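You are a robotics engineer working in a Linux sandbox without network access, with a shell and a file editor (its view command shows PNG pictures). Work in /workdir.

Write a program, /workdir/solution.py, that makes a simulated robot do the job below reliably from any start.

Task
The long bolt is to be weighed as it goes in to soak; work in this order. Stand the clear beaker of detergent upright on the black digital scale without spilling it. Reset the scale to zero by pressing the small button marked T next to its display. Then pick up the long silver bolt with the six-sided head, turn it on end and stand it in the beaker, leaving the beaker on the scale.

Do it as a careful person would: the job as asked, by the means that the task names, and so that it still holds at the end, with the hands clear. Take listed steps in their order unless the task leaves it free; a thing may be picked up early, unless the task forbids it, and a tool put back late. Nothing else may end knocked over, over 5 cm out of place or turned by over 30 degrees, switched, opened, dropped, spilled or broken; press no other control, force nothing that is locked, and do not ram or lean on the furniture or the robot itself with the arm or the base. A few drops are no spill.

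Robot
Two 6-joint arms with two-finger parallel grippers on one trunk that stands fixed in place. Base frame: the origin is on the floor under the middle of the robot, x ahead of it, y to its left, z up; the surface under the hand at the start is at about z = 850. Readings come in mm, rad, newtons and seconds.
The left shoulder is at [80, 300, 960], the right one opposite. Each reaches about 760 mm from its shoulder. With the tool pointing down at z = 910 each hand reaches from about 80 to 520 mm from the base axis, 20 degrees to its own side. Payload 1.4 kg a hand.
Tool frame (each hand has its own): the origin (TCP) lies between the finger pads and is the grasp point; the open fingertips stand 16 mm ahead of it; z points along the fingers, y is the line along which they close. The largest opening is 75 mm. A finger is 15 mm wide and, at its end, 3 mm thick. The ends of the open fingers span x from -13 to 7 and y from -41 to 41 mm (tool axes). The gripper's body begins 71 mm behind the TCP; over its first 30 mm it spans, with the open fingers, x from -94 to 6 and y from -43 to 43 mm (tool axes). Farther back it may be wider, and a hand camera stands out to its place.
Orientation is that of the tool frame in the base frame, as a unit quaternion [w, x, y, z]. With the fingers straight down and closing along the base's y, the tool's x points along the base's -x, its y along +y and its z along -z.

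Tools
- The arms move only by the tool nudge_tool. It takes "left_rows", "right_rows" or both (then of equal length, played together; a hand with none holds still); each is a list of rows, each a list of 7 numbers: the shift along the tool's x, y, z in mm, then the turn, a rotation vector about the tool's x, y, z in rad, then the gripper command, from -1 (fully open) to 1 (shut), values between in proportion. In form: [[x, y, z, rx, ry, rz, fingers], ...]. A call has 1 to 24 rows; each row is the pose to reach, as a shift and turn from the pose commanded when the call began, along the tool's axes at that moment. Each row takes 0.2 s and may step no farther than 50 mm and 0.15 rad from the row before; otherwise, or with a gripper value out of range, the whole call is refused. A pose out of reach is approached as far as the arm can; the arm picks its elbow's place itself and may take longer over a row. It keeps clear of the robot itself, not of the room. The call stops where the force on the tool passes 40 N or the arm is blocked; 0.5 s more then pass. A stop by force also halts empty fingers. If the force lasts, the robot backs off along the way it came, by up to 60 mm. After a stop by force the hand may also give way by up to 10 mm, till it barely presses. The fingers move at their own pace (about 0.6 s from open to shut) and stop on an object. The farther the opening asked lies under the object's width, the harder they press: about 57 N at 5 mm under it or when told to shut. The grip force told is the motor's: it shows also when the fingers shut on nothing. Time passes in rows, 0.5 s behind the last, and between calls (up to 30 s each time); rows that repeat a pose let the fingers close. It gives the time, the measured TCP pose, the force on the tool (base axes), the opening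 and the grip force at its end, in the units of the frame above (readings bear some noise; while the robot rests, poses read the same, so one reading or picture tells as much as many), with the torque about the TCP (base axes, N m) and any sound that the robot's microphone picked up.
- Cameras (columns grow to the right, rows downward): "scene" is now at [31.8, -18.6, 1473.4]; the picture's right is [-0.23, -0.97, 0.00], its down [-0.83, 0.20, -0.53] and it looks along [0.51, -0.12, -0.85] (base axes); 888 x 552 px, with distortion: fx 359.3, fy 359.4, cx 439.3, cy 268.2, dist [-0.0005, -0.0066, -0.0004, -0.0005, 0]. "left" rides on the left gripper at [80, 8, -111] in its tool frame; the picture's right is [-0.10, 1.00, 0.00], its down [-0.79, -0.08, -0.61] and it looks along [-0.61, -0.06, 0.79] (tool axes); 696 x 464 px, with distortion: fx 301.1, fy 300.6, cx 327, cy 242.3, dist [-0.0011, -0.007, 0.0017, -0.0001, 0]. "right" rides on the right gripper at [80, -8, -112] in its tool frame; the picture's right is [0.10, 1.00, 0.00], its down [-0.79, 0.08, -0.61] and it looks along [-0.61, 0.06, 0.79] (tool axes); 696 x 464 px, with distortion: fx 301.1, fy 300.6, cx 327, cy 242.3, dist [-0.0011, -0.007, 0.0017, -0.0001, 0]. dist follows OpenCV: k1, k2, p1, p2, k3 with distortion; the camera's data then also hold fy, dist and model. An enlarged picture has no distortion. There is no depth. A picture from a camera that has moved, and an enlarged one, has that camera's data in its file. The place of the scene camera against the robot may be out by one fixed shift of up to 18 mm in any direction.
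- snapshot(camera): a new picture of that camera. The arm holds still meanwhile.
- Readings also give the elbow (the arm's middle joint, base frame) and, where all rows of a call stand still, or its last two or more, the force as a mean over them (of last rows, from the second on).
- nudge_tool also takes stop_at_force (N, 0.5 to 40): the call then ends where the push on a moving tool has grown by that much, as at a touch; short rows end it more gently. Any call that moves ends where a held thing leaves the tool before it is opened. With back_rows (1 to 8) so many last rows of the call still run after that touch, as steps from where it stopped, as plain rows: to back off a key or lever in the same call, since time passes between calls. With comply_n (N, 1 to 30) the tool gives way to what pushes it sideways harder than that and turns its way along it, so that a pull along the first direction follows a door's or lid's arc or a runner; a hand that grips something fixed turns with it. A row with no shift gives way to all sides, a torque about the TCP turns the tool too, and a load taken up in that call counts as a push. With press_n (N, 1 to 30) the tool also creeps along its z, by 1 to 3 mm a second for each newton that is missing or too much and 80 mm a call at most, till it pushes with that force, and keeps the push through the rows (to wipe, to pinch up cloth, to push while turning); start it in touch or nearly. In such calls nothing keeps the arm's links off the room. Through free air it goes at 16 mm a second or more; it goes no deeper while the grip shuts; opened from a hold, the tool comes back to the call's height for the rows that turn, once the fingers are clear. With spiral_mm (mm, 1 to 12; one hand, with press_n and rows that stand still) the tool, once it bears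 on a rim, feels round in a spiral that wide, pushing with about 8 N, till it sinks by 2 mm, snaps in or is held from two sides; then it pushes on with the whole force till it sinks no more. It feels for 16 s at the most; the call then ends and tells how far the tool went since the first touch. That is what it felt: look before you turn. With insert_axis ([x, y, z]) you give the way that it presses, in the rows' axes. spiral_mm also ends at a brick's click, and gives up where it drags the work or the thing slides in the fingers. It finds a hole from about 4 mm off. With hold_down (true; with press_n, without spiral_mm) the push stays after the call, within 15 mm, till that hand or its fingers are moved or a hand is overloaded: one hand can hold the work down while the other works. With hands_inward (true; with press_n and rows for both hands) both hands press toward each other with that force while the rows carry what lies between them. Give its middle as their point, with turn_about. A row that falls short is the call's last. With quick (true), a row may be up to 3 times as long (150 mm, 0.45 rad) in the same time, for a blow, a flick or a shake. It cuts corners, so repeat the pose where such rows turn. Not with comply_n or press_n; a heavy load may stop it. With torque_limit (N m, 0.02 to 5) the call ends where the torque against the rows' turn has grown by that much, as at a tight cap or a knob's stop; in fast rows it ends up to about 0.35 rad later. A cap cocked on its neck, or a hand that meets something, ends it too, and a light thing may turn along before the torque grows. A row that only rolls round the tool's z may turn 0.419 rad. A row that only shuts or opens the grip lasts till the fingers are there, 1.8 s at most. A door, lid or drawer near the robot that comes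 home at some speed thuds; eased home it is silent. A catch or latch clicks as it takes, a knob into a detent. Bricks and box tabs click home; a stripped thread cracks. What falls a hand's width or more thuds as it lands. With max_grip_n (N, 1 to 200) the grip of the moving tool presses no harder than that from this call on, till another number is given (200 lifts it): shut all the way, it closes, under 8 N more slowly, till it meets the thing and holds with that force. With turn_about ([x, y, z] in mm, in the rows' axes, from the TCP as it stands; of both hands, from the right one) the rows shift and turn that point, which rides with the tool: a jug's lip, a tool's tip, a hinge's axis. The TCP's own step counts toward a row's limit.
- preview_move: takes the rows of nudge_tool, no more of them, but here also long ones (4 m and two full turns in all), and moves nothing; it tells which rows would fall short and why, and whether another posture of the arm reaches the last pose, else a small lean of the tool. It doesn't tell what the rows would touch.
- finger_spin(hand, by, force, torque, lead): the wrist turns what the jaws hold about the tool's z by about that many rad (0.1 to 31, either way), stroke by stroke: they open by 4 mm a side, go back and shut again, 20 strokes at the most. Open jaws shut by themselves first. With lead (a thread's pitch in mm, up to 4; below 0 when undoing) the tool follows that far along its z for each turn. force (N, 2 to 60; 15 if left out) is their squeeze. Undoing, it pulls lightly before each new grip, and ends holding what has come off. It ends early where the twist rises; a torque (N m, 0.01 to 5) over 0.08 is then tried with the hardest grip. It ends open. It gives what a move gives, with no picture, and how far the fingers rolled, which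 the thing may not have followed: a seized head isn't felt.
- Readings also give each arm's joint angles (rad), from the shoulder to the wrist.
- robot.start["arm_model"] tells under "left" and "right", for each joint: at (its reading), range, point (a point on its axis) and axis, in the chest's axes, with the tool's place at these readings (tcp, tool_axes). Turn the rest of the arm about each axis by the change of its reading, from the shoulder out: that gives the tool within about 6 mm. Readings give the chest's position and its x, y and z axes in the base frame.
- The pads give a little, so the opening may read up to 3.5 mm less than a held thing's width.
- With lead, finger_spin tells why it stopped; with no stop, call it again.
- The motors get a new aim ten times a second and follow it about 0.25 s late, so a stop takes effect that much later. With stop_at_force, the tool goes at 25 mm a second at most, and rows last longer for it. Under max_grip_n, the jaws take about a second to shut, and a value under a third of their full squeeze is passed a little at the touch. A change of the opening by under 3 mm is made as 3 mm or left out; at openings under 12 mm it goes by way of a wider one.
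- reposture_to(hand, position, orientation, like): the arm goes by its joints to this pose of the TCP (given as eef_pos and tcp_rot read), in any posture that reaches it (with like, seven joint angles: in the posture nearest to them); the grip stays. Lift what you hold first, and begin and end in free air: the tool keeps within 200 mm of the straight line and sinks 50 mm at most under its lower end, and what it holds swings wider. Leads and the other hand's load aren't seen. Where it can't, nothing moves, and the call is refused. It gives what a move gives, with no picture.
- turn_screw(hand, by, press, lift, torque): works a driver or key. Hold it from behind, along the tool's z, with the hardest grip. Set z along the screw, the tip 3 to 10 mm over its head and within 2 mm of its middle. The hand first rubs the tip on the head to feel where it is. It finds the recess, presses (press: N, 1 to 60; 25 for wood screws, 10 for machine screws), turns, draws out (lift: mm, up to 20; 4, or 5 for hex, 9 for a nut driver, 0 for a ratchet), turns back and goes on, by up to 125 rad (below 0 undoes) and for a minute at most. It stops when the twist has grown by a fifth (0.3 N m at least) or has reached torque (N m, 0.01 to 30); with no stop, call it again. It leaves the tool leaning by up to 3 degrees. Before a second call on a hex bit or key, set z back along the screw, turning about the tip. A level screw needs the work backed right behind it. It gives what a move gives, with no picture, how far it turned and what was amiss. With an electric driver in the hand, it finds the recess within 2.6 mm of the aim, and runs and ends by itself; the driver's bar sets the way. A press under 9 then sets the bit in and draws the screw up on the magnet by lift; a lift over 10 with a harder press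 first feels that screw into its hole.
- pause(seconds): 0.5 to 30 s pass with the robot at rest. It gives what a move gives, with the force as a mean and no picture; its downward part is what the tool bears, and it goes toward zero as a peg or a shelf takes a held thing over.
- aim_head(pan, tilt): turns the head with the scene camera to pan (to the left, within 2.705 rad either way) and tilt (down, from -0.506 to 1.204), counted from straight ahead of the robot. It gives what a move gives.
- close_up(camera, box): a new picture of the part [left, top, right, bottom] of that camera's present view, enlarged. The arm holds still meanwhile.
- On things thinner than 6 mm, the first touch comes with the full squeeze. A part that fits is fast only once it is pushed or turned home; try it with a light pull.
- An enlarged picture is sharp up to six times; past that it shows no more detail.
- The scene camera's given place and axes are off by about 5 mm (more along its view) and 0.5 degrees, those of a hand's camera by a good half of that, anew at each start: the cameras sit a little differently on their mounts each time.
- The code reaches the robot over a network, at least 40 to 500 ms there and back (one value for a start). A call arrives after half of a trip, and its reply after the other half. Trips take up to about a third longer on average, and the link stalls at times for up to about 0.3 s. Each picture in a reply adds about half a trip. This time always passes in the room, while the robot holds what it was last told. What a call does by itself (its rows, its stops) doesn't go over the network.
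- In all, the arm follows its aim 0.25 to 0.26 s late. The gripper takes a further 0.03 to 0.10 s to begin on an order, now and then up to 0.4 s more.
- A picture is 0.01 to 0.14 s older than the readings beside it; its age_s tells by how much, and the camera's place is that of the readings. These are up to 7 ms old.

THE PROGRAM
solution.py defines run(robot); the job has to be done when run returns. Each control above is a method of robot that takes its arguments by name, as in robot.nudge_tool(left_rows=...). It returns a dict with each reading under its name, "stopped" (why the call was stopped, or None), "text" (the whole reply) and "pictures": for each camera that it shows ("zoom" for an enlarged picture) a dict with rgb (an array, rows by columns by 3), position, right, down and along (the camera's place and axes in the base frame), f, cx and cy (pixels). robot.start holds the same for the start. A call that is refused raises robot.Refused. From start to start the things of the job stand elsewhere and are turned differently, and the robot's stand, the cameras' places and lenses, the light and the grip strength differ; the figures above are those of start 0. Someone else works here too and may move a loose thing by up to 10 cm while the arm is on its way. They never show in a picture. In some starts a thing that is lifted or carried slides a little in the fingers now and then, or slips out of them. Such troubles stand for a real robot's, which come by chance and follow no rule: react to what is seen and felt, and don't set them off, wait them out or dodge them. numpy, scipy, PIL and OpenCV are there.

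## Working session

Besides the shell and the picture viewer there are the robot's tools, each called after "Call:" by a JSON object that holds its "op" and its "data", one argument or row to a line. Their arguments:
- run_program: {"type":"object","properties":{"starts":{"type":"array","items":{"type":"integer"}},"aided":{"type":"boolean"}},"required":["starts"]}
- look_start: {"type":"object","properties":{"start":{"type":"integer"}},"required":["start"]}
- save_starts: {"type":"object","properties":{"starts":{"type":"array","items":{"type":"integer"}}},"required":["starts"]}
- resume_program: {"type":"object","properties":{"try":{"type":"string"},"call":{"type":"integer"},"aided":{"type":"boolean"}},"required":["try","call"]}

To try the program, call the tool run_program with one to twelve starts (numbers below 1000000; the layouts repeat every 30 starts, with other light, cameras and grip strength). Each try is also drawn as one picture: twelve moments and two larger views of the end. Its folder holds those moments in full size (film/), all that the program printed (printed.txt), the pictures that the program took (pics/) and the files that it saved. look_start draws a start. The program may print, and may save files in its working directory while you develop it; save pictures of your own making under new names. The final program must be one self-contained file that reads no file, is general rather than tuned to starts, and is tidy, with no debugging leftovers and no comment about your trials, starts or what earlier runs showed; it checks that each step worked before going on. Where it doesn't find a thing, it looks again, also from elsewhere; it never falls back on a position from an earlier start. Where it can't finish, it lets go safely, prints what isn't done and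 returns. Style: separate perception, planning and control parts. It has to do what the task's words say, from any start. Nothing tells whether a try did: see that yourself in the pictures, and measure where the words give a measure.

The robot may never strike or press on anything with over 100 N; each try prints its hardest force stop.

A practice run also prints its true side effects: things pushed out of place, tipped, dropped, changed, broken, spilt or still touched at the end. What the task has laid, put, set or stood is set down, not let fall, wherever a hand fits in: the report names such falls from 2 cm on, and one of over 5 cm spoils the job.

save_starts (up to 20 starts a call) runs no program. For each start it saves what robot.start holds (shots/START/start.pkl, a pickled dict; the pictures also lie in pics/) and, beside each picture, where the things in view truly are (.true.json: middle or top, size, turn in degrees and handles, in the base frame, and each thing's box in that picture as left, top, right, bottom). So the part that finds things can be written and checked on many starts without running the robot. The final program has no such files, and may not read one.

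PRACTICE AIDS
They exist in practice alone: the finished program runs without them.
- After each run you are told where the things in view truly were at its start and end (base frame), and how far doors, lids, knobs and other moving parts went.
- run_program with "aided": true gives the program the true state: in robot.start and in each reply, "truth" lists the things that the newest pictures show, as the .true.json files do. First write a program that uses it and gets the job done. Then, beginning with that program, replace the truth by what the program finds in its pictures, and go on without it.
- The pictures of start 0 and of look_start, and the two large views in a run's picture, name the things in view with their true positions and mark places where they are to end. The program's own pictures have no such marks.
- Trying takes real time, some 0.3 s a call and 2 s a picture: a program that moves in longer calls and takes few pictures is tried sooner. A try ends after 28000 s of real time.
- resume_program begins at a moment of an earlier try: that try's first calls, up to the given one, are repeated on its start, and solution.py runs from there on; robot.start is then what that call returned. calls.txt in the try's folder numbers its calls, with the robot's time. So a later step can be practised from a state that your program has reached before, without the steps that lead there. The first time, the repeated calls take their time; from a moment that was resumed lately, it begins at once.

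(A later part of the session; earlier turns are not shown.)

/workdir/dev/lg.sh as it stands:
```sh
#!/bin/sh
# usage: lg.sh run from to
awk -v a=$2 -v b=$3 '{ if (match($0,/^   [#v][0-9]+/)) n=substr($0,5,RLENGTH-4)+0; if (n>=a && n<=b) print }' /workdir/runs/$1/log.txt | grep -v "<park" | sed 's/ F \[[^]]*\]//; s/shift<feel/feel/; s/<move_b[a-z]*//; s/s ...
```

```bash
cd /workdir && cat src/b_percept.py
```

```text
# ---------------------------------------------------------------------------------------------
# Perception
# ---------------------------------------------------------------------------------------------

@dataclass
class View:
    """A picture with its camera's pose (axes: right, down, along) and lens."""
    rgb: np.ndarray
    pose: Pose
    focal: np.ndarray
    centre: np.ndarray
    dist: np.ndarray

    @staticmethod
    def of(picture):
        axes = np.array([picture['right'], picture['down'], picture['along']], float).T
        return View(np.asarray(picture['rgb'], np.float32),
                    Pose(np.array(picture['position'], float), turn(rotvec(axes))),
                    np.array([picture['f'], picture.get('fy', picture['f'])]),
                    np.array([picture['cx'], picture['cy']]),
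                    np.array(picture.get('dist', np.zeros(5)), float))

    @property
    def size(self):
        return np.array(self.rgb.shape[1::-1])

    def project(self, points):
        """Pixels of points; those behind the camera land far outside the picture."""
        local = self.pose.to_local(points)
        depth = local[..., 2:]
        xy = np.where(depth > 1.0, local[..., :2] / np.maximum(depth, 1.0), 9.0)
        r2 = np.minimum((xy ** 2).sum(-1, keepdims=True), 3.0)
        k1, k2, p1, p2 = self.dist[:4]
        skew = np.array([p2, p1])
        xy = xy * (1 + k1 * r2 + k2 * r2 ** 2 + 2 * (xy @ skew)[..., None]) + r2 * skew
        return xy * self.focal + self.centre

    def rays(self, pixels):
        plain = (np.reshape(pixels, (-1, 1, 2)) - self.centre) / self.focal
        xy = cv2.undistortPoints(plain, np.eye(3), self.dist).reshape(-1, 2)
        return np.c_[xy, np.ones(len(xy))] @ self.pose.rot.T

    def on_level(self, pixels, z):
        rays = self.rays(pixels)
        return self.pose.pos + rays * ((z - self.pose.pos[2]) / rays[:, 2:])

    def shows(self, pixels):
        return np.all((pixels >= 1) & (pixels <= self.size - 2), axis=-1)

    def rescaled(self, point, factor):
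        """The point on the same line of sight, factor times as far away."""
        return self.pose.pos + factor * (point - self.pose.pos)


class Patch:
    """A view resampled on a flat rectangle: rows run along one axis, columns along the other."""

    def __init__(self, view, middle, half, step, axes=np.eye(3)[:2]):
        self.middle, self.step, self.axes = np.asarray(middle, float), step, np.asarray(axes)
        self.half = np.round(np.broadcast_to(half, 2) / step).astype(int)
        cells = np.moveaxis(np.indices(2 * self.half + 1), 0, -1)
        pixels = view.project(self.point(cells)).astype(np.float32)
        self.seen = view.shows(pixels)
        rgb = view.rgb
        shrink = norm(np.diff(view.project(self.point([self.half, self.half + 1])), axis=0))
        if 2.5 < shrink < 20:
            rgb = cv2.GaussianBlur(rgb, (0, 0), shrink / 4)
        self.rgb = cv2.remap(rgb, pixels, None, cv2.INTER_LINEAR, borderMode=cv2.BORDER_REPLICATE)
        self.grey = self.rgb.mean(2)

    @staticmethod
    def of_work_area(view, z, step):
        x0, x1, y0, y1 = WORK_AREA
        return Patch(view, [(x0 + x1) / 2, (y0 + y1) / 2, z], [(x1 - x0) / 2, (y1 - y0) / 2], step)

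    def point(self, cells):
        return self.middle + ((np.asarray(cells) - self.half) * self.step) @ self.axes


def disc(radius):
    rows, columns = np.ogrid[-int(radius):int(radius) + 1, -int(radius):int(radius) + 1]
    return (rows ** 2 + columns ** 2 <= radius ** 2).astype(np.uint8)


def blobs(mask, smallest):
    """The cells (row, column) of each connected part of a mask with enough of them."""
    labels, _ = ndimage.label(mask, np.ones((3, 3)))
    found = []
    for number, box in enumerate(ndimage.find_objects(labels), 1):
        cells = np.argwhere(labels[box] == number)
        if len(cells) >= smallest:
            found.append(cells + [box[0].start, box[1].start])
    return found


def summits(score, spacing, least):
    """Cells of the local maxima of a score that exceed least, highest first."""
    cells = np.argwhere((score == ndimage.maximum_filter(score, spacing)) & (score > least))
    return sorted(map(tuple, cells), key=lambda cell: -score[cell])


# --- Calibration: the mat's studs tell how a camera really lies, the fingers how it is mounted.

def find_studs(view, middle, half):
    """Pixels of the middles of the studs round a place on the mat."""
    patch = Patch(view, at_height(middle, BENCH), half, 0.8)
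    shade = cv2.GaussianBlur(np.log(patch.grey + 10), (0, 0), 0.8)
    edge = cv2.Sobel(shade, cv2.CV_32F, 0, 1) + 1j * cv2.Sobel(shade, cv2.CV_32F, 1, 0)
    strength = np.abs(edge) + 1e-6
    cap = np.percentile(strength[patch.seen], 85) if patch.seen.any() else 0.0
    edge = (edge / strength) ** 2 * np.minimum(strength, cap) * patch.seen
    rows, columns = np.mgrid[-18:19, -18:19]
    offset = rows + 1j * columns
    ring = np.exp(-(np.abs(offset) - STUD_RADIUS / patch.step) ** 2 / 4.5 + 2j * np.angle(offset))
    score = sum(cv2.filter2D(part(edge).astype(np.float32), -1, part(ring))
                for part in (np.real, np.imag))
    peaks = (score == cv2.dilate(score, disc(10))) & (score > 0.4 * score.max())
    cells = np.argwhere(peaks & ndimage.binary_erosion(patch.seen, iterations=10)).astype(float)
    for axis, step in enumerate(np.eye(2)):
        before, here, after = (score[tuple((cells + k * step).round().astype(int).T)]
                               for k in (-1, 0, 1))
        cells[:, axis] += np.clip((before - after) / (2 * (before + after) - 4 * here - 1e-6),
                                  -0.49, 0.49)
    return view.project(patch.point(cells))


def grid_phase(places, mat_heading):
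    """Mean phasor of places against the stud grid, per grid axis; its size is 1 on a true grid."""
    along = places @ turn([0, 0, mat_heading])[:, :2]
    return np.exp(2j * np.pi * along / STUD_PITCH).mean(-2)


def find_mat_heading(view, middle):
    """The turn of the stud grid; one within the camera's own error counts as none."""
    studs = find_studs(view, middle, 110)
    if len(studs) < 20:
        return None
    places = view.on_level(studs, BENCH)
    angle = max(np.radians(np.arange(-45, 45, 0.1)),
                key=lambda angle: np.abs(grid_phase(places, angle)).sum())
    return angle if abs(angle) > np.radians(2.5) else 0.0


def level_camera(view, middle, half, mat_heading, tilt, rise):
    """The turn and the rise of the camera (up to about tilt and rise) that square the stud grid."""
    studs = find_studs(view, middle, half)
    if len(studs) < 25:
        return None
    rays = view.rays(studs)

    def places(change):
        turned = rays @ turn(change[:3]).T
        return turned * ((BENCH - view.pose.pos[2] - change[3]) / turned[:, 2:])

    tilts = np.linspace(-tilt, tilt, 9)
    change = np.array(max(itertools.product(tilts, tilts, tilts, np.linspace(-rise, rise, 7)),
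                          key=lambda c: np.abs(grid_phase(places(c), mat_heading)).sum()))
    change = np.r_[change, np.angle(grid_phase(places(change), mat_heading)) / (2 * np.pi)]

    def misfit(c):
        steps = places(c) @ turn([0, 0, mat_heading])[:, :2] / STUD_PITCH - c[4:]
        return (steps - np.round(steps)) * STUD_PITCH

    for softness in (2.5, 0.7):
        change = least_squares(lambda c: misfit(c).ravel(), change, loss='cauchy', f_scale=softness,
                               x_scale=[0.01, 0.01, 0.01, 2, 0.05, 0.05]).x
    agree = np.linalg.norm(misfit(change), axis=1) < 1.5
    if agree.sum() < max(25, 0.45 * len(studs)) or abs(change[3]) > 1.5 * rise:
        return None
    return turn(change[:3]), float(change[3])


def find_mount_error(view, tool):
    """How far the hand camera sits from its given place (tool axes), from the open fingertips
    seen dark against a bright background."""
    grey = cv2.GaussianBlur(view.rgb.mean(2), (0, 0), 1.0)
    dark = grey < 0.55 * np.median(grey[:len(grey) // 3])
    grain = view.focal[0] / 150.0
    lines, sides = [], []
    for apex in (FINGER_APEX, FINGER_APEX * [1, -1, 1]):
        expected = view.project(tool.to_base(apex))
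        window = np.abs(np.moveaxis(np.indices(dark.shape), 0, -1) - expected[::-1]).max(-1)
        fingers = blobs(dark & (window < 14 * grain), 15 * grain ** 2)
        if len(fingers) != 1:
            return None
        top = fingers[0][:, 0].min()
        column = fingers[0][fingers[0][:, 0] <= top + 0.6 * grain, 1].mean()
        ray = unit(view.rays([column, top])[0] @ tool.rot)
        across = np.eye(3) - np.outer(ray, ray)
        lines.append(across)
        sides.append(across @ (apex - tool.to_local(view.pose.pos)))
    error = np.linalg.lstsq(np.vstack(lines), np.concatenate(sides), rcond=None)[0]
    return error if norm(error) < 12 else None


# --- The beaker is found by its blue detergent. Its place is the middle of its foot.

def blueness(rgb):
    logs = np.log(rgb + 12)
    return logs[..., 2] - (logs[..., 0] + logs[..., 1]) / 2


def search_beakers(view):
    """Roughly where the lines of sight through round blue things meet the bench, best first."""
    patch = Patch.of_work_area(view, BENCH + np.mean(LIQUID_SPAN), 2.0)
    blue = cv2.morphologyEx(cv2.GaussianBlur(blueness(patch.rgb), (0, 0), 0.8), cv2.MORPH_CLOSE,
                            disc(5))
    blue = np.clip(blue - np.median(blue[patch.seen]), 0, 0.35) * patch.seen
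    core, around = (cv2.filter2D(blue, -1, disc(r) / disc(r).sum()) for r in (14, 32))
    return [at_height(patch.point(cell), BENCH) for cell in summits(core - around, 40, 0.04)[:4]]


def liquid_outline(view, foot):
    """Points round the blue body as a view shows it, from the foot. Seen flat, its surface
    mirrors the room, so that only its near wall is blue."""
    sight = view.pose.pos - foot
    near = np.arccos(LIQUID_RADIUS / max(norm(level(sight)), 1.1 * LIQUID_RADIUS))
    upper = np.linspace(near, -near if unit(sight)[2] < 0.45 else 2 * np.pi - near, 20)
    angles = bearing(sight) + np.r_[np.linspace(-near, near, 28), [near] * 8, upper, [-near] * 8]
    wall = np.linspace(*LIQUID_SPAN, 10)
    heights = np.r_[[wall[0]] * 28, wall[1:-1], [wall[-1]] * 20, wall[-2:0:-1]]
    return np.c_[LIQUID_RADIUS * np.cos(angles), LIQUID_RADIUS * np.sin(angles), heights]


def fit_beaker(view, guess, freedom):
    """The beaker's foot from the outline of the detergent. It is sought round a guess, up to as
    far as each of the vectors in freedom leads, either way."""
    outline = liquid_outline(view, guess)
    pixels = view.project(guess + outline)
    tangents = np.roll(pixels, -1, 0) - np.roll(pixels, 1, 0)
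    inward = tangents[:, ::-1] * [1, -1] / np.linalg.norm(tangents, axis=1, keepdims=True)
    inward *= np.sign(((pixels.mean(0) - pixels) * inward).sum())
    grain = view.focal[0] / norm(guess - view.pose.pos)      # pixels to the mm
    spans = np.linalg.norm(freedom, axis=1)
    axes, foot, score = np.array(freedom) / spans[:, None], guess, 0.0
    for step in (2.0, 0.7):
        blue = blueness(cv2.GaussianBlur(view.rgb, (0, 0), 0.5 * step * grain)).T
        steps = np.meshgrid(*(np.arange(-span, span + step / 2, step) for span in spans))
        feet = foot + np.stack(steps, -1).reshape(-1, len(axes)) @ axes
        pixels = view.project(feet[:, None] + outline)
        inside, outside = (
            ndimage.map_coordinates(blue, np.moveaxis(pixels + side * inward, -1, 0), order=1,
                                    mode='nearest') for side in np.array([1, -1]) * (step + 0.5) * grain)
        shown = view.shows(pixels)
        scores = (np.tanh((inside - outside) / 0.12) * shown).sum(1) / np.maximum(shown.sum(1), 32)
        foot, score, spans = feet[scores.argmax()], max(score, scores.max()), np.full(len(axes), 2.8)
    return foot if score > 0.35 else None


# --- The scale is found by its bright display and the T beside it.

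@dataclass
class Scale:
    display: np.ndarray
    button: np.ndarray      # middle of its top
    right: np.ndarray       # along the display, toward the button
    zero: bool = None       # whether it reads zero, if that is known

    @property
    def back(self):
        return np.cross(self.right, -UP)

    @property
    def pan(self):
        return self.display + PAN_BEHIND * self.back

    def on_pan(self, point):
        """Depth and width coordinates of a point from the middle of the pan."""
        return (point - self.pan) @ np.array([self.back, self.right]).T

    def pan_point(self, depth, width):
        return self.pan + depth * self.back + width * self.right

    def carries(self, foot):
        """Whether a beaker with its foot there stands on the pan."""
        return bool(np.all(np.abs(self.on_pan(foot)) < PAN_HALF - BEAKER_RADIUS + 8))

    def covers(self, points, margin=0.0):
        """Whether points lie over the scale, or within margin of it."""
        places = self.on_pan(points)
        return np.all((places > SCALE_SPAN[0] - margin) & (places < SCALE_SPAN[1] + margin), axis=-1)

    def supported(self, view, point):
        """A point that was taken to rest on the bench, raised along its line of sight onto the
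        scale if that is where the line ends."""
        raised = view.on_level(view.project(point), point[2] + SCALE_HEIGHT)[0]
        return raised if self.covers(raised) else point


def display_outlines(patch):
    """Middle and long axis of each bright rectangle that is shaped like the display."""
    grey = cv2.GaussianBlur(patch.grey, (0, 0), 0.6)
    ground = np.median(grey[patch.seen])
    brightest = cv2.dilate(grey, np.ones((int(16 / patch.step),) * 2))
    bright = (grey > (ground + brightest) / 2) & (brightest > 1.5 * ground) & patch.seen
    for cells in blobs(bright, 0.4 * DISPLAY_SIZE.prod() / patch.step ** 2):
        middle, sides, angle = cv2.minAreaRect(cells.astype(np.float32))
        sides = (np.array(sides) + 0.5) * patch.step
        angle = np.radians(angle) + (np.pi / 2 if sides[1] > sides[0] else 0)
        filled = len(cells) * patch.step ** 2 / sides.prod()
        if np.all(np.abs(np.sort(sides)[::-1] / DISPLAY_SIZE - 1) < 0.25) and filled > 0.55:
            yield patch.point(middle), heading(angle)[:2] @ patch.axes


def find_t_mark(view, expected, right):
    """The middle of the white T on the dark button near an expected place."""
    patch = Patch(view, expected, 14, 0.2, [np.cross(UP, right), right])
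    grey = cv2.GaussianBlur(patch.grey, (0, 0), 1.0)
    ground, top = np.median(grey), grey.max()
    if top < 1.4 * ground:
        return None
    for cells in sorted(blobs(grey > (ground + top) / 2, 150), key=len, reverse=True):
        low, high = cells.min(0), cells.max(0)
        span = (high - low) * patch.step
        if np.all((span > 4) & (span < 12)) and patch.seen[tuple(cells.T)].all():
            return patch.point((low + high) / 2)
    return None


def find_scale(view, near, free_height=False):
    """The scale whose display lies near a point. With free_height its distance comes from its
    apparent size, else its display is taken to lie as high as that point."""
    patch = Patch(view, near, 90, 0.3)
    if patch.seen.mean() < 0.05:
        return None
    for display, axis in display_outlines(patch):
        for right in (axis, -axis):
            button = find_t_mark(view, display + BUTTON_ASIDE * right + BUTTON_RISE * UP, right)
            if button is None:
                continue
            apart = level(button - display)
            factor = BUTTON_ASIDE / norm(apart) if free_height else 1.0
            return Scale(view.rescaled(display, factor), view.rescaled(button, factor), right)
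    return None


def reads_zero(view, scale):
    """Whether the display shows just a 0 before its unit; None if it cannot be read."""
    patch = Patch(view, scale.display, DISPLAY_SIZE[::-1] / 2 - 1.2, 0.15,
                  [-scale.back, scale.right])
    paper, ink = np.percentile(patch.grey, [70, 1])
    written = patch.grey < (paper + ink) / 2
    glyphs = sorted(blobs(written, 8 / patch.step ** 2), key=lambda cells: cells[:, 1].mean())
    if len(glyphs) < 2 or ink > 0.7 * paper or not patch.seen.all():
        return None
    digit = np.zeros(written.shape, bool)
    digit[tuple(glyphs[0].T)] = True
    holes = blobs(ndimage.binary_fill_holes(digit) & ~digit, 20)
    return bool(len(glyphs) == 2 and len(holes) == 1
                and np.ptp(holes[0][:, 0]) > 0.5 * np.ptp(glyphs[0][:, 0]))


# --- The bolt is found as a bright bar of its own width and length.

@dataclass
class Bolt:
    head: np.ndarray        # the two ends of its axis
    tip: np.ndarray

    @property
    def middle(self):
        return (self.head + self.tip) / 2

    @property
    def axis(self):
        return unit(self.tip - self.head)


def search_bolts(patch):
    """Middles and directions of the most bolt-like bars in a patch, best first."""
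    shade = np.log(patch.grey + 10)
    shade = cv2.morphologyEx(shade, cv2.MORPH_TOPHAT, disc(9 / patch.step))
    shade = np.minimum(cv2.morphologyEx(shade, cv2.MORPH_OPEN, disc(1.6 / patch.step)), 0.6)
    shade = (shade * patch.seen).astype(np.float32)
    size = int(0.7 * BOLT_LENGTH / patch.step)
    cells = np.moveaxis(np.mgrid[-size:size + 1, -size:size + 1], 0, -1) * patch.step
    best, best_angle = np.zeros(shade.shape), np.zeros(shade.shape)
    for angle in np.arange(0, np.pi, np.pi / 60):
        along = np.abs(cells @ heading(angle)[:2])
        across = np.abs(cells @ heading(angle + np.pi / 2)[:2])
        bar = (along < BOLT_LENGTH / 2) & (across < BOLT_RADIUS - 1)
        sides = (along < BOLT_LENGTH / 2) & (across > 7) & (across < 14)
        beyond = (along > BOLT_LENGTH / 2 + 3) & (along < BOLT_LENGTH / 2 + 20) & (across < 4)
        kernel = bar / bar.sum() - sides / sides.sum() - 0.5 * beyond / beyond.sum()
        score = cv2.filter2D(shade, -1, kernel, borderType=cv2.BORDER_CONSTANT)
        best_angle[score > best] = angle
        best = np.maximum(best, score)
    peaks = summits(best, int(50 / patch.step), 0.15)[:6]
    return [(patch.point(cell), heading(best_angle[cell])[:2] @ patch.axes) for cell in peaks]


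def fit_bolt(view, middle, axis):
    """The ends of a bolt that lies about there; None if that bar is not as long as the bolt."""
    step = 0.3
    for _ in range(2):
        patch = Patch(view, middle, [BOLT_LENGTH / 2 + 30, 20], step, [axis, np.cross(UP, axis)])
        radius = BOLT_RADIUS / abs(unit(np.cross(axis, middle - view.pose.pos)) @ patch.axes[1])
        shade = np.log(cv2.GaussianBlur(patch.grey, (0, 0), 1.0) + 10)
        shade = np.minimum(shade - np.median(shade, axis=1, keepdims=True), 0.5)
        rows = np.arange(-40, 41, 5) / step + patch.half[0]
        columns = cv2.blur(shade, (int(2 * radius / step), int(5 / step)))[rows.astype(int)].argmax(1)
        line = least_squares(lambda c: np.polyval(c, rows - patch.half[0]) - columns,
                             [0.0, np.median(columns)], loss='cauchy', f_scale=3.0).x
        middle = patch.point([patch.half[0], line[1]])
        axis = unit(np.array([1.0, line[0]]) @ patch.axes)
    across = np.abs(np.arange(shade.shape[1]) - line[1]) * step / radius
    core = shade[:, across < 0.7].mean(1)
    flank = shade[:, (across > 1.15) & (across < 1.6)].mean(1)
    glow = np.median(core[rows.astype(int)])
    if glow < 0.2:
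        return None
    total = np.cumsum(np.minimum(core, 0.7 * glow) - 0.35 * glow)
    first = int(total[:patch.half[0]].argmin())
    last = int(total[patch.half[0]:].argmax()) + patch.half[0]
    if not patch.seen[[first, last]].all():
        return None
    ends = [patch.point([row, line[1]]) for row in (first, last)]
    head = int(8 / step)
    if flank[last - head:last].mean() > flank[first:first + head].mean():
        ends.reverse()
    for end, radius in zip(ends, (BOLT_HEAD_RADIUS, BOLT_RADIUS)):
        end += unit(middle - end) * (0.5 + radius * jut(view, end, axis))
    return Bolt(*ends) if abs(norm(ends[1] - ends[0]) - BOLT_LENGTH) < 9 else None


def jut(view, end, axis):
    """How far an end face, seen aslant, seems to reach along the axis, for each mm of its radius."""
    sight = end - view.pose.pos
    return abs(sight @ axis) / norm(np.cross(sight, axis))


def sample_bar(view, image, first, last, count, offsets):
    """Values of an image at points along each segment, for each offset to its side as seen."""
    side = np.cross(last - first, first - view.pose.pos)
    side = (side / np.linalg.norm(side, axis=-1, keepdims=True))[..., None, :]
    points = np.linspace(first, last, count, axis=-2)
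    return [ndimage.map_coordinates(image.T, np.moveaxis(view.project(points + offset * side), -1, 0),
                                    order=1, mode='nearest') for offset in offsets]


def track_bolt(view, bolt):
    """A lying bolt near where it is expected, by the two edges of its shank. Against the glare of
    the mat it may be darker than the ground."""
    logs = np.log(cv2.GaussianBlur(view.rgb, (0, 0), 0.8) + 10)
    images = logs.mean(2), 4 * (logs[..., 0] - logs[..., 2])
    offsets = np.outer([1, -1], [BOLT_RADIUS - 1.3, BOLT_RADIUS + 1.3]).ravel()

    def edges(first, last, count):
        """Above 0 where both edges show, below 0 on the bare mat, 0 outside the picture."""
        samples = np.array([sample_bar(view, image, first, last, count, offsets) for image in images])
        steps = np.linalg.norm(samples[:, 0::2] - samples[:, 1::2], axis=0)
        shown = view.shows(view.project(np.linspace(first, last, count, axis=-2)))
        return (np.tanh(steps / 0.3).mean(0) - 0.65) * shown

    side = np.cross(UP, bolt.axis)
    aside, askew = (grid.reshape(-1, 1) for grid in np.mgrid[-20:20.1:0.5, -5:5.1:0.5])
    heads, tips = bolt.head + (aside - askew) * side, bolt.tip + (aside + askew) * side
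    best = edges(heads, tips, 42).mean(-1).argmax()
    line, reach = Bolt(heads[best], tips[best]), 24
    along = edges(line.head - reach * line.axis, line.tip + reach * line.axis,
                  int(BOLT_LENGTH) + 2 * reach + 1)
    behind_head = (line.head - view.pose.pos) @ line.axis > 0
    hidden = int(BOLT_HEAD_HEIGHT + behind_head * BOLT_RADIUS * jut(view, line.head, line.axis))
    fits = np.convolve(along[hidden:], np.ones(int(BOLT_LENGTH) - hidden), 'valid') / BOLT_LENGTH
    shift = (fits.argmax() - reach) * line.axis
    return Bolt(line.head + shift, line.tip + shift) if fits.max() > 0.07 else None


def bar_contrast(view, first, last, count):
    """How much brighter than both its sides a bolt-wide bar is, at points along each segment."""
    pixel = norm(np.reshape(first, (-1, 3)).mean(0) - view.pose.pos) / view.focal[0]
    grey = cv2.morphologyEx(view.rgb.mean(2), cv2.MORPH_OPEN, disc(2.2 / pixel))    # no lettering
    shade = np.log(cv2.GaussianBlur(grey, (0, 0), 0.8 / pixel) + 10)
    far_left, left, right, far_right = sample_bar(view, shade, first, last, count, (-7.5, -2, 2, 7.5))
    return np.clip(np.minimum(left, right) - np.maximum(far_left, far_right), -0.1, 0.6)


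def find_held_bolt(view, tool, pinch):
    """The bolt that hangs from a point between the fingers, all in the tool frame."""
    angles, offsets = np.meshgrid(np.radians(np.arange(-45, 60)), np.arange(-12.0, 13))
    axes = np.c_[np.cos(angles.ravel()), np.zeros(angles.size), np.sin(angles.ravel())]
    roots = pinch + np.outer(offsets, [0, 0, 1])
    score = bar_contrast(view, tool.to_base(roots + 25 * axes), tool.to_base(roots + 88 * axes),
                         16).mean(-1)
    if score.max() < 0.15:
        return None
    best = score > 0.93 * score.max()
    root, axis = roots[best].mean(0), unit(axes[best].mean(0))
    along = bar_contrast(view, *tool.to_base([root + 40 * axis, root + 140 * axis]), 101)
    tip = root + (40 - BOLT_RADIUS + np.cumsum(along - 0.35 * score.max()).argmax()) * axis
    return Bolt(tip - BOLT_LENGTH * axis, tip)


def bolt_in_beaker(view, foot):
    """Whether a bright bar rises from the beaker's floor through its mouth."""
    grid = np.array([[x, y, 0.0] for x, y in itertools.product(np.arange(-30, 31, 4), repeat=2)
                     if np.hypot(x, y) < BEAKER_RADIUS - 2])
    tips = foot + np.repeat(grid, len(grid), 0) + BEAKER_FLOOR * UP
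    axes = foot + np.tile(grid, (len(grid), 1)) + BEAKER_HEIGHT * UP - tips
    axes /= np.linalg.norm(axes, axis=1, keepdims=True)
    return bool(bar_contrast(view, tips + 25 * axes, tips + 105 * axes, 12).mean(-1).max() > 0.18)
```

```bash
cd /workdir && cat src/c_kin.py src/d_plan.py
```

```text
# ---------------------------------------------------------------------------------------------
# Planning
# ---------------------------------------------------------------------------------------------

class Kinematics:
    """Joint angles of one arm: base yaw, shoulder, elbow, wrist pitch, wrist yaw, roll.

    The tool is not quite where it is read to be: the joints differ from their readings by bend,
    and the whole arm is shifted by trim. Poses are the real ones unless they are called readings."""

    STRAIGHTEST_ELBOW = 0.17

    def __init__(self, model, chest):
        used = [0, 1, 3, 4, 5, 6]
        self.points = np.array(model['point'])[used] + chest
        self.axes = np.array([unit(model['axis'][joint]) for joint in used])
        self.at = np.array(model['at'])[used]
        self.limits = np.array(model['range'])[used]
        self.home = Pose(np.array(model['tcp']) + chest, turn(rotvec(np.array(model['tool_axes']).T)))
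        self.bend, self.trim = np.zeros(6), np.zeros(3)
        base, shoulder, elbow, wrist, swivel, roll = self.points
        centre = roll + self.axes[5] * ((swivel - roll) @ self.axes[5])
        self.foot = at_height(base, shoulder[2])
        self.lengths = [norm(b - a) for a, b in itertools.pairwise(
            [self.foot, shoulder, elbow, wrist, centre])]
        self.centre = self.home.to_local(centre)
        angles, axes = self._solve(self.home)
        self.signs = np.sign((axes * self.axes).sum(1))
        self.zeros = self.at - self.signs * angles
        self.limits[2, 0] = self.zeros[2] + self.STRAIGHTEST_ELBOW

    def _solve(self, pose):
        crank, upper, fore, link = self.lengths
        centre = pose.to_base(self.centre) - self.foot
        yaw = bearing(centre)
        out, side = heading(yaw), heading(yaw + np.pi / 2)
        across, along = pose.rot[:, 0], pose.rot[:, 2]
        dip = np.arctan2(-along[2], along @ out)
        neck = np.cos(dip) * out - np.sin(dip) * UP
        hinge = -np.sin(dip) * out - np.cos(dip) * UP
        span = centre - link * neck - crank * out
        cosine = np.clip((span @ span - upper ** 2 - fore ** 2) / (2 * upper * fore), -1, 1)
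        elbow = np.arccos(cosine)
        shoulder = (np.arctan2(-span[2], span @ out)
                    - np.arctan2(fore * np.sin(elbow), upper + fore * cosine))
        swing = np.arctan2(-along @ side, along @ neck)
        roll = np.arctan2(-pose.rot[:, 1] @ hinge, across @ hinge)
        return (np.array([yaw, shoulder, elbow, wrap(dip - shoulder - elbow), swing, roll]),
                np.array([UP, side, side, side, hinge, along]))

    def _inverse(self, reading):
        return self.zeros + self.signs * self._solve(reading)[0]

    def _forward(self, joints):
        pos, rot = self.home.pos, self.home.rot
        swings = turn(self.axes * (joints - self.at)[:, None])
        for point, swing in zip(self.points[::-1], swings[::-1]):
            pos, rot = point + swing @ (pos - point), swing @ rot
        return Pose(pos, rot)

    def joints(self, pose):
        return self._inverse(pose.shifted(-self.trim)) - self.bend

    def pose(self, joints):
        return self._forward(joints + self.bend).shifted(self.trim)

    def actual(self, reading):
        return self.pose(self._inverse(reading))

    def reading(self, pose):
        return self._forward(self.joints(pose))

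    def calibrate(self, reading, pose):
        """Bend the wrist and shift the arm so that this reading means this pose."""
        joints = self._inverse(reading)
        self.bend[3:] = least_squares(
            lambda wrist: rotvec(self._forward(joints + np.r_[0, 0, 0, wrist]).rot @ pose.rot.T),
            np.zeros(3)).x
        self.trim = pose.pos - self._forward(joints + self.bend).pos

    def slack(self, *poses):
        """The least angle that any joint has left at these poses; below 0 if out of reach."""
        joints = np.array([self.joints(pose) for pose in poses])
        return min((joints - self.limits[:, 0]).min(), (self.limits[:, 1] - joints).min())

    def strain(self, *poses):
        """A cost of poses near the limits of the joints, where the arm is hard to steer."""
        slack = self.slack(*poses)
        return (max(0.35 - slack, 0) / 0.1) ** 2 if slack > 0.03 else np.inf

    def azimuth(self, point):
        return bearing(point - self.trim - self.foot)

    def outpost(self, azimuth, radius, z):
        """The point at that azimuth and distance from the arm's base, at height z."""
        return at_height(self.foot + radius * heading(azimuth), z)


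# --- Paths

def lowest(pose, load=()):
    """Height of the lowest point of the hand and of what it holds (points in the tool frame)."""
    return pose.to_base(np.vstack([FINGER_CORNERS, CAMERA_CORNERS, *load]))[:, 2].min()


def straight_path(start, goal, step, swing=0.1):
    """Poses along a straight line, at most step and swing apart, easing in and out."""
    rows = max(norm(goal.pos - start.pos) / step, norm(rotvec(goal.rot @ start.rot.T)) / swing)
    paces = np.ones(max(int(np.ceil(rows)), 1))
    if len(paces) > 1:
        paces = np.r_[0.5, paces, 0.5]
    return [start.toward(goal, share) for share in np.cumsum(paces) / paces.sum()]


def arched_path(kin, start, goal, floor, step, load=()):
    """Poses of a move by the joints that rises above floor first and comes down only at its end."""
    def raised(joints):
        joints = joints.copy()
        while lowest(kin.pose(joints), load) < floor and joints[1] > kin.limits[1, 0] + 0.1:
            joints[1] -= 0.02
        return joints

    first, last = kin.joints(start), kin.joints(goal)
    corners = [first, *map(raised, np.linspace(raised(first), raised(last), 9)), last]
    dense = [kin.pose(joints) for a, b in itertools.pairwise(corners)
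             for joints in np.linspace(a, b, 21)[1:]]
    gaps = [max(norm(b.pos - a.pos) / step, norm(rotvec(b.rot @ a.rot.T)) / 0.11) + 1e-9
            for a, b in itertools.pairwise([start, *dense])]
    progress = np.cumsum(gaps)
    paces = np.r_[0.5, np.ones(int(progress[-1]) + 1), 0.5]
    marks = np.cumsum(paces) / paces.sum() * progress[-1]
    return [dense[min(index, len(dense) - 1)] for index in np.searchsorted(progress, marks)]


def cheapest(options):
    """The plan of the cheapest (cost, plan) pair, or None if every cost is infinite."""
    cost, plan = min(options, key=lambda option: option[0], default=(np.inf, None))
    return plan if cost < np.inf else None


# --- The beaker is taken from the side, the hand pointing straight out from its shoulder.

GRIP_HEIGHT = 66.0          # above the beaker's foot, unless the hand camera needs more room
STAND_OFF = 58.0            # from the beaker's axis, before and after the grip
CARRY_HEIGHT = 24.0         # of the beaker's foot above the pan


@dataclass
class Carry:
    side: str
    pitch: float
    depth: float            # the beaker's place on the pan
    width: float


def beaker_hold(kin, foot, pitch, back=0.0, up=0.0):
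    yaw = kin.azimuth(foot)
    rot = attitude(yaw, pitch)
    height = max(GRIP_HEIGHT, 16 - lowest(Pose(np.zeros(3), rot)))
    return Pose(foot + (height + up) * UP - back * heading(yaw), rot)


def beaker_lookout(kin, foot):
    yaw = kin.azimuth(foot)
    return Pose(foot + 140 * UP - 100 * heading(yaw), attitude(yaw, np.radians(40)))


def plan_carry(kins, foot, scale):
    """The arm, its pitch and a place as near the middle of the pan as it reaches with ease."""
    room = PAN_HALF - BEAKER_RADIUS
    options = []
    for (side, kin), degrees in itertools.product(kins.items(), range(56, 77, 2)):
        pitch = np.radians(degrees)
        taking = kin.strain(beaker_lookout(kin, foot), beaker_hold(kin, foot, pitch),
                            beaker_hold(kin, foot, pitch, back=STAND_OFF))
        if taking == np.inf:
            continue
        for depth, width in itertools.product(np.linspace(-room[0], 0, 8),
                                              np.linspace(-room[1], room[1], 9)):
            spot = scale.pan_point(depth, width)
            setting = kin.strain(beaker_hold(kin, spot, pitch),
                                 beaker_hold(kin, spot, pitch, up=CARRY_HEIGHT))
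            cost = taking + setting + (depth ** 2 + width ** 2) / 14 ** 2 + ((degrees - 58) / 7) ** 2
            options.append((cost, Carry(side, pitch, depth, width)))
    return cheapest(options)


# --- The button is pressed from above with the corner of the shut fingers.

def button_touch(kin, button, pitch):
    rot = attitude(kin.azimuth(button), pitch)
    return Pose(button - rot @ FINGER_CORNERS[0], rot)


def plan_press(kins, scale, beaker):
    """The arm and its pitch."""
    options = []
    for (side, kin), degrees in itertools.product(kins.items(), range(30, 61, 3)):
        touch = button_touch(kin, scale.button, np.radians(degrees))
        if hand_clears(touch, scale, beaker, floor=BENCH + 17):
            cost = kin.strain(touch, touch.shifted(50 * UP)) + ((degrees - 45) / 12) ** 2
            options.append((cost + (side == 'left'), (side, np.radians(degrees))))
    return cheapest(options)


def hand_clears(pose, scale, beaker, floor=BENCH + 40):
    """Whether the hand keeps off the beaker, the scale and low things on the bench."""
    hull = pose.to_base(HAND_HULL)
    fingers = pose.to_base([[0, -20, 16], [0, 20, 16], [-15, -25, -25], [-15, 25, -25]])
    points = np.vstack([hull, fingers])
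    at_beaker = ((np.linalg.norm((points - beaker)[:, :2], axis=1) < BEAKER_RADIUS + 28)
                 & (points[:, 2] < beaker[2] + BEAKER_HEIGHT + 20))
    at_scale = scale.covers(points, 4.0) & (points[:, 2] < scale.pan[2] - 3)
    return not (at_beaker.any() or at_scale.any() or hull[:, 2].min() < floor)


# --- The bolt is pinched just under its head, so that it hangs head up once the hand is level.
# --- Where no hand can take it so, it is first laid round by its middle.

PINCH_POINT = np.array([0.5, 0.0, 12.0])        # in the tool frame
NECK = 23.0                                     # from the end of the head to the pinch
PINCH_OPENING = 28.0


@dataclass
class Pinch:
    side: str
    along: float            # from the end of the head
    sense: int              # 1 where the tool's x points to the bolt's tip, else -1
    slant: float            # of the fingers toward the tool's x
    cant: float             # of the fingers round the bolt

    def pose(self, bolt):
        """The pose at which the fingertips touch what the bolt lies on."""
        axis = self.sense * unit(level(bolt.axis))
        rot = (turn(self.cant * axis) @ np.array([axis, np.cross(-UP, axis), -UP]).T
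               @ turn([0, self.slant, 0]))
        pose = Pose(bolt.head + self.along * bolt.axis - rot @ PINCH_POINT, rot)
        sunk = bolt.middle[2] - BOLT_AXIS_HEIGHT - lowest(pose)
        return pose.shifted((sunk + (BOLT_RADIUS + 3) * abs(np.sin(self.cant))) * UP)

    def lookout(self, bolt):
        """The pose from which the hand camera sees the whole bolt."""
        rot = self.pose(bolt).rot
        sight = rot @ [0, 0, 75] if abs(self.slant) < 0.5 else 70 * unit(rot[:, 2] - UP)
        return Pose(bolt.middle - sight, rot)

    def cost(self, kins, bolt, scale, beaker):
        pose = self.pose(bolt)
        strain = kins[self.side].strain(pose, pose.shifted(45 * UP))
        if strain == np.inf or not hand_clears(pose, scale, beaker):
            return np.inf
        lookout = self.lookout(bolt)
        if kins[self.side].slack(lookout) < 0 or not hand_clears(lookout, scale, beaker):
            return np.inf
        return strain + (self.cant / np.radians(6)) ** 2

    def held(self, bolt):
        """The bolt in the tool frame."""
        return Bolt(*self.pose(bolt).to_local([bolt.head, bolt.tip]))


@dataclass
class Insertion:
    """The bolt goes into the beaker along its own axis, its tip leading away from the robot."""
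    hover: Pose
    seated: Pose


def plan_insertion(kin, held, beaker):
    """(cost, Insertion) for a bolt held like that (tool frame)."""
    yaw = kin.azimuth(beaker)
    slant = np.arctan2(held.axis[2], held.axis[0])
    depth = BEAKER_HEIGHT - BEAKER_FLOOR
    options = [(np.inf, None)]
    for lean in np.radians(np.arange(-14, 19, 2)):
        rot = attitude(yaw, np.pi / 2 - slant + lean)
        tip = beaker + BEAKER_FLOOR * UP + depth / 2 * np.tan(lean) * heading(yaw)
        seated = Pose(tip - rot @ held.tip, rot)
        hover = seated.shifted(-(depth + 24) / np.cos(lean) * (rot @ held.axis))
        room = lowest(seated) - beaker[2]
        if room > 16:
            cost = (kin.strain(seated, hover) + ((lean - np.radians(3)) / np.radians(7)) ** 2
                    + (max(32 - room, 0) / 10) ** 2)
            options.append((cost, Insertion(hover, seated)))
    return min(options, key=lambda option: option[0])


def neck_pinches(kins, beaker):
    """Each pinch under the head from which the bolt can be stood in the beaker, with a cost."""
    sample = Bolt(np.zeros(3), BOLT_LENGTH * heading(0.0))
    for side, slant in itertools.product(kins, np.radians([-4, 2, 8, 14, 20])):
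        pinch = Pinch(side, NECK, 1, slant, 0.0)
        cost = plan_insertion(kins[side], pinch.held(sample), beaker)[0]
        if cost < np.inf:
            yield cost, pinch


def plan_neck_pinch(kins, bolt, scale, beaker, dearest):
    options = []
    for (onward, upright), cant in itertools.product(neck_pinches(kins, beaker),
                                                     np.radians([-14, -7, 0, 7, 14])):
        pinch = replace(upright, cant=cant)
        cost = pinch.cost(kins, bolt, scale, beaker)
        options.append((onward + cost if cost < dearest else np.inf, pinch))
    return cheapest(options)


def plan_relay(kins, bolt, scale, beaker, bare):
    """A pinch at the middle and a place to lay the bolt; bare holds points of the free mat."""
    pinches = []
    for side, sense, slant, cant in itertools.product(
            kins, (1, -1), np.radians(np.arange(-56, 17, 8)), np.radians(np.arange(-20, 21, 5))):
        pinch = Pinch(side, BOLT_LENGTH / 2 - 4, sense, slant, cant)
        cost = pinch.cost(kins, bolt, scale, beaker) + (slant / np.radians(22)) ** 2
        if cost < np.inf:
            pinches.append((cost, pinch))
    onward = sorted(neck_pinches(kins, beaker), key=lambda option: option[0])[:3]
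    surround = np.array(list(itertools.product(np.linspace(-90, 90, 9), (-45, -15, 15, 45), (0,))))
    places = []
    for x, y, yaw in itertools.product(np.arange(330, 481, 25), np.arange(-280, 281, 40),
                                       np.radians(np.arange(75, 286, 15))):
        middle = np.array([x, y, BENCH + BOLT_AXIS_HEIGHT])
        if bare.query(middle + surround @ turn([0, 0, yaw]).T)[0].max() < 30:
            laid = Bolt(*(middle + np.outer([-0.5, 0.5], BOLT_LENGTH * heading(yaw))))
            cost = min((cost + pinch.cost(kins, laid, scale, beaker) for cost, pinch in onward),
                       default=np.inf)
            if cost < np.inf:
                places.append((cost + norm(middle - bolt.middle) / 200, laid))
    pinches, places = (sorted(found, key=lambda option: option[0])[:count]
                       for found, count in ((pinches, 14), (places, 70)))
    return cheapest((taking + placing + pinch.cost(kins, laid, scale, beaker), (pinch, laid))
                    for (taking, pinch), (placing, laid) in itertools.product(pinches, places))
```

```bash
cd /workdir && dev/lg.sh 012_start22 76 96; echo -----; grep -n "PRINT" runs/012_start20/log.txt; dev/lg.sh 012_start20 88 112
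```

```text
 v076 right look_from = find_scale Scale(btn [575.1 -90.4 873.9] zero None) = reads_zero False
 #77 95.4 r 1r [567.5 -93.1 905.9] p45 w 0.0 10.1 settle<press_tare 
 #78 96.2 r 1r [566.2 -93.4 905. ] p45 w 0.0 9.7 settle<press_tare 
 #79 97.0 r 1r [567.6 -93.7 907.5] p45 w 0.0 10.2 settle<press_tare 
 #80 97.8 r 1r [568.4 -93. 908. ] p45 w 0.0 9.7 feel<press_tare 
 #81 98.6 r 1r [568.5 -93.7 905.7] p45 w 0.0 9.5 feel<press_tare 
 #82 99.5 r 1r [569.7 -92.5 905.4] p46 w 0.0 10.1 feel<press_tare 
 #83 100.3 r 1r [568.4 -92.3 900.4] p46 w 0.0 9.6 feel<press_tare 
 #84 101.2 r 1r [569.2 -93. 896.8] p46 w 0.0 9.5 feel<press_tare 
 #85 101.9 r 1r [567.9 -93.2 893.6] p45 w 0.0 10.1 feel<press_tare 
 #86 102.8 r 1r [568.1 -93.5 888.9] p46 w 0.0 9.7 feel<press_tare 
 #87 103.6 r 1r [569.4 -92.8 887.5] p46 w 0.0 10.1 feel<press_tare 
 #88 104.4 r 1r [571.2 -92.3 887.6] p47 w 0.0 9.6 feel<press_tare ['heard: click']
 #89 106.0 r 5r [562.9 -96.3 915.8] p42 w 0.0 9.6 move<look_from<press_tare 
 #90 107.6 r 5r [567.5 -93.8 936. ] p44 w 0.0 9.3 settle<look_from 
 #91 108.6 r 1r [570.2 -93.2 943. ] p46 w 0.0 9.7 settle<look_from 
 #92 109.4 r 1r [569. -92.3 941.7] p46 w 0.0 9.8 settle<look_from 
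 #93 110.5 r 1r [566.2 -95.2 936.6] p45 w 0.0 10.1 settle<look_from 
 #94 111.3 r 1r [567.2 -92.7 941.3] p45 w 0.0 9.4 settle<look_from 
 #95 112.1 r 1r [567. -93.1 940.9] p45 w 0.0 9.8 settle<look_from 
 v096 right look_from = find_scale Scale(btn [575.8 -89.6 873.7] zero None) = reads_zero True
-----
161:PRINT Looking again: stopped in row 13 (left hand): the held thing left the tool; the commanded pose is now the measured one.

 v088 left take_bolt = track_bolt Bolt(mid [428.1 8.2 855. ] y -99 len 123 axis [-15.4 -98.8 0. ])
 #89 132.2 l 1r [435.6 52.1 888.6] p20 w 28.0 0.1 move<take_bolt 
 #90 133.2 l 1r [435.3 51.4 886.8] p20 w 28.0 0.1 feel<take_bolt 
 #91 134.2 l 1r [434.7 51.3 884.1] p20 w 28.0 0.1 feel<take_bolt 
 #92 135.3 l 1r [435.5 51. 882.2] p20 w 28.0 0.1 feel<take_bolt 
 #93 136.3 l 1r [435.1 51.1 879.5] p20 w 28.0 0.1 feel<take_bolt 
 #94 137.3 l 1r [435.9 50.4 878. ] p20 w 28.0 0.0 feel<take_bolt 
 #95 138.3 l 1r [435.4 51.1 875.2] p20 w 28.0 0.1 feel<take_bolt 
 #96 139.3 l 1r [435.9 51.4 872.5] p20 w 28.0 0.2 feel<take_bolt 
 #97 140.3 l 1r [435. 50.4 868.9] p20 w 28.0 0.1 feel<take_bolt 
 #98 141.4 l 1r [434.7 51. 867.2] p21 w 28.0 0.1 feel<take_bolt 
 #99 142.5 l 1r [434.6 50.8 866.8] p21 w 28.0 0.2 feel<take_bolt 
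 #100 143.5 l 1r [434.2 50.2 866.3] p21 w 28.0 0.7 feel<take_bolt 
 #101 145.1 l 2r [435.5 48.1 868.5] p22 w 7.0 50.3 grip<take_bolt |T bolt [442.0, 2.0, 857.0] y -99.0 tilt 1 [850.0, 864.0]
 #102 147.3 l 7r [433.1 55. 891.5] p19 w 7.0 50.3 move<take_bolt |T bolt [439.0, 10.0, 877.0] y -99.0 tilt 4 [867.0, 886.0]
 #103 151.1 l 14r [427.1 73.4 995.3] p41 w 0.0 38.4 travel<insert_bolt stopped in row 13 (left hand): the held thing left the tool; the commanded pose is now the measured one ['stopped in row 13 (left hand): the held thing left the tool; the commanded pose is now the measured one'] |T bolt [460.0, 78.0, 855.0] y -109.0 tilt 120 [844.0, 866.0]
PRINT Looking again: stopped in row 13 (left hand): the held thing left the tool; the commanded pose is now the measured one.
 v106 scene see_scale = find_scale Scale(btn [570.6 -38.8 871. ] zero None) = reads_zero True
 v107 scene overview
 v108 scene locate_beaker = fit_beaker [674.5 4.8 868. ]
 v109 scene overview
 v110 scene locate_bolt = fit_bolt Bolt(mid [457.7 74.5 855. ] y -109 len 123 axis [-32.1 -94.7 0. ]) = plan_neck_pinch Pinch(left at 23.0 s1 a14 b7)
 #111 162.5 l 11r [ 461.2 250.6 1072.8] p49 w 74.9 0.0 travel<take_bolt 
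 #112 165.5 l 11r [458.1 99.8 929.5] p15 w 74.9 0.0 travel<take_bolt 
```

```bash
cd /workdir && awk 'length>100 {print FILENAME":"FNR": "$0}' src/*.py
```

```text
src/b_percept.py:244:                                     mode='nearest') for side in np.array([1, -1]) * (step + 0.5) * grain)
src/b_percept.py:247:         foot, score, spans = feet[scores.argmax()], max(score, scores.max()), np.full(len(axes), 2.8)
src/b_percept.py:282:         return np.all((places > SCALE_SPAN[0] - margin) & (places < SCALE_SPAN[1] + margin), axis=-1)
src/b_percept.py:402:         columns = cv2.blur(shade, (int(2 * radius / step), int(5 / step)))[rows.astype(int)].argmax(1)
src/b_percept.py:428:     """How far an end face, seen aslant, seems to reach along the axis, for each mm of its radius."""
src/b_percept.py:438:     return [ndimage.map_coordinates(image.T, np.moveaxis(view.project(points + offset * side), -1, 0),
src/b_percept.py:451:         samples = np.array([sample_bar(view, image, first, last, count, offsets) for image in images])
src/b_percept.py:475:     far_left, left, right, far_right = sample_bar(view, shade, first, last, count, (-7.5, -2, 2, 7.5))
src/c_kin.py:11:     and the whole arm is shifted by trim. Poses are the real ones unless they are called readings."""
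src/c_kin.py:21:         self.home = Pose(np.array(model['tcp']) + chest, turn(rotvec(np.array(model['tool_axes']).T)))
src/d_plan.py:51:             cost = taking + setting + (depth ** 2 + width ** 2) / 14 ** 2 + ((degrees - 58) / 7) ** 2
src/e_arm.py:38:         self.kin = Kinematics(robot.start['arm_model'][side], np.array(robot.start['chest position']))
src/e_arm.py:142:         view = self.look(self.pose.to_base([[5, 55, 30], [5, -55, 30], [-15, 55, 0], [-15, -55, 0]]))
src/e_arm.py:188:         return self._placed(View.of(self.robot.close_up(camera='scene', box=box)['pictures']['zoom']))
src/f_job.py:18:         steps = [(self.placed, 'standing the beaker on the scale'), (self.tared, 'zeroing the scale'),
src/f_job.py:212:         need(norm(held.tip - PINCH_POINT) > BEAKER_HEIGHT - 8, 'the bolt is held too near its middle')
```

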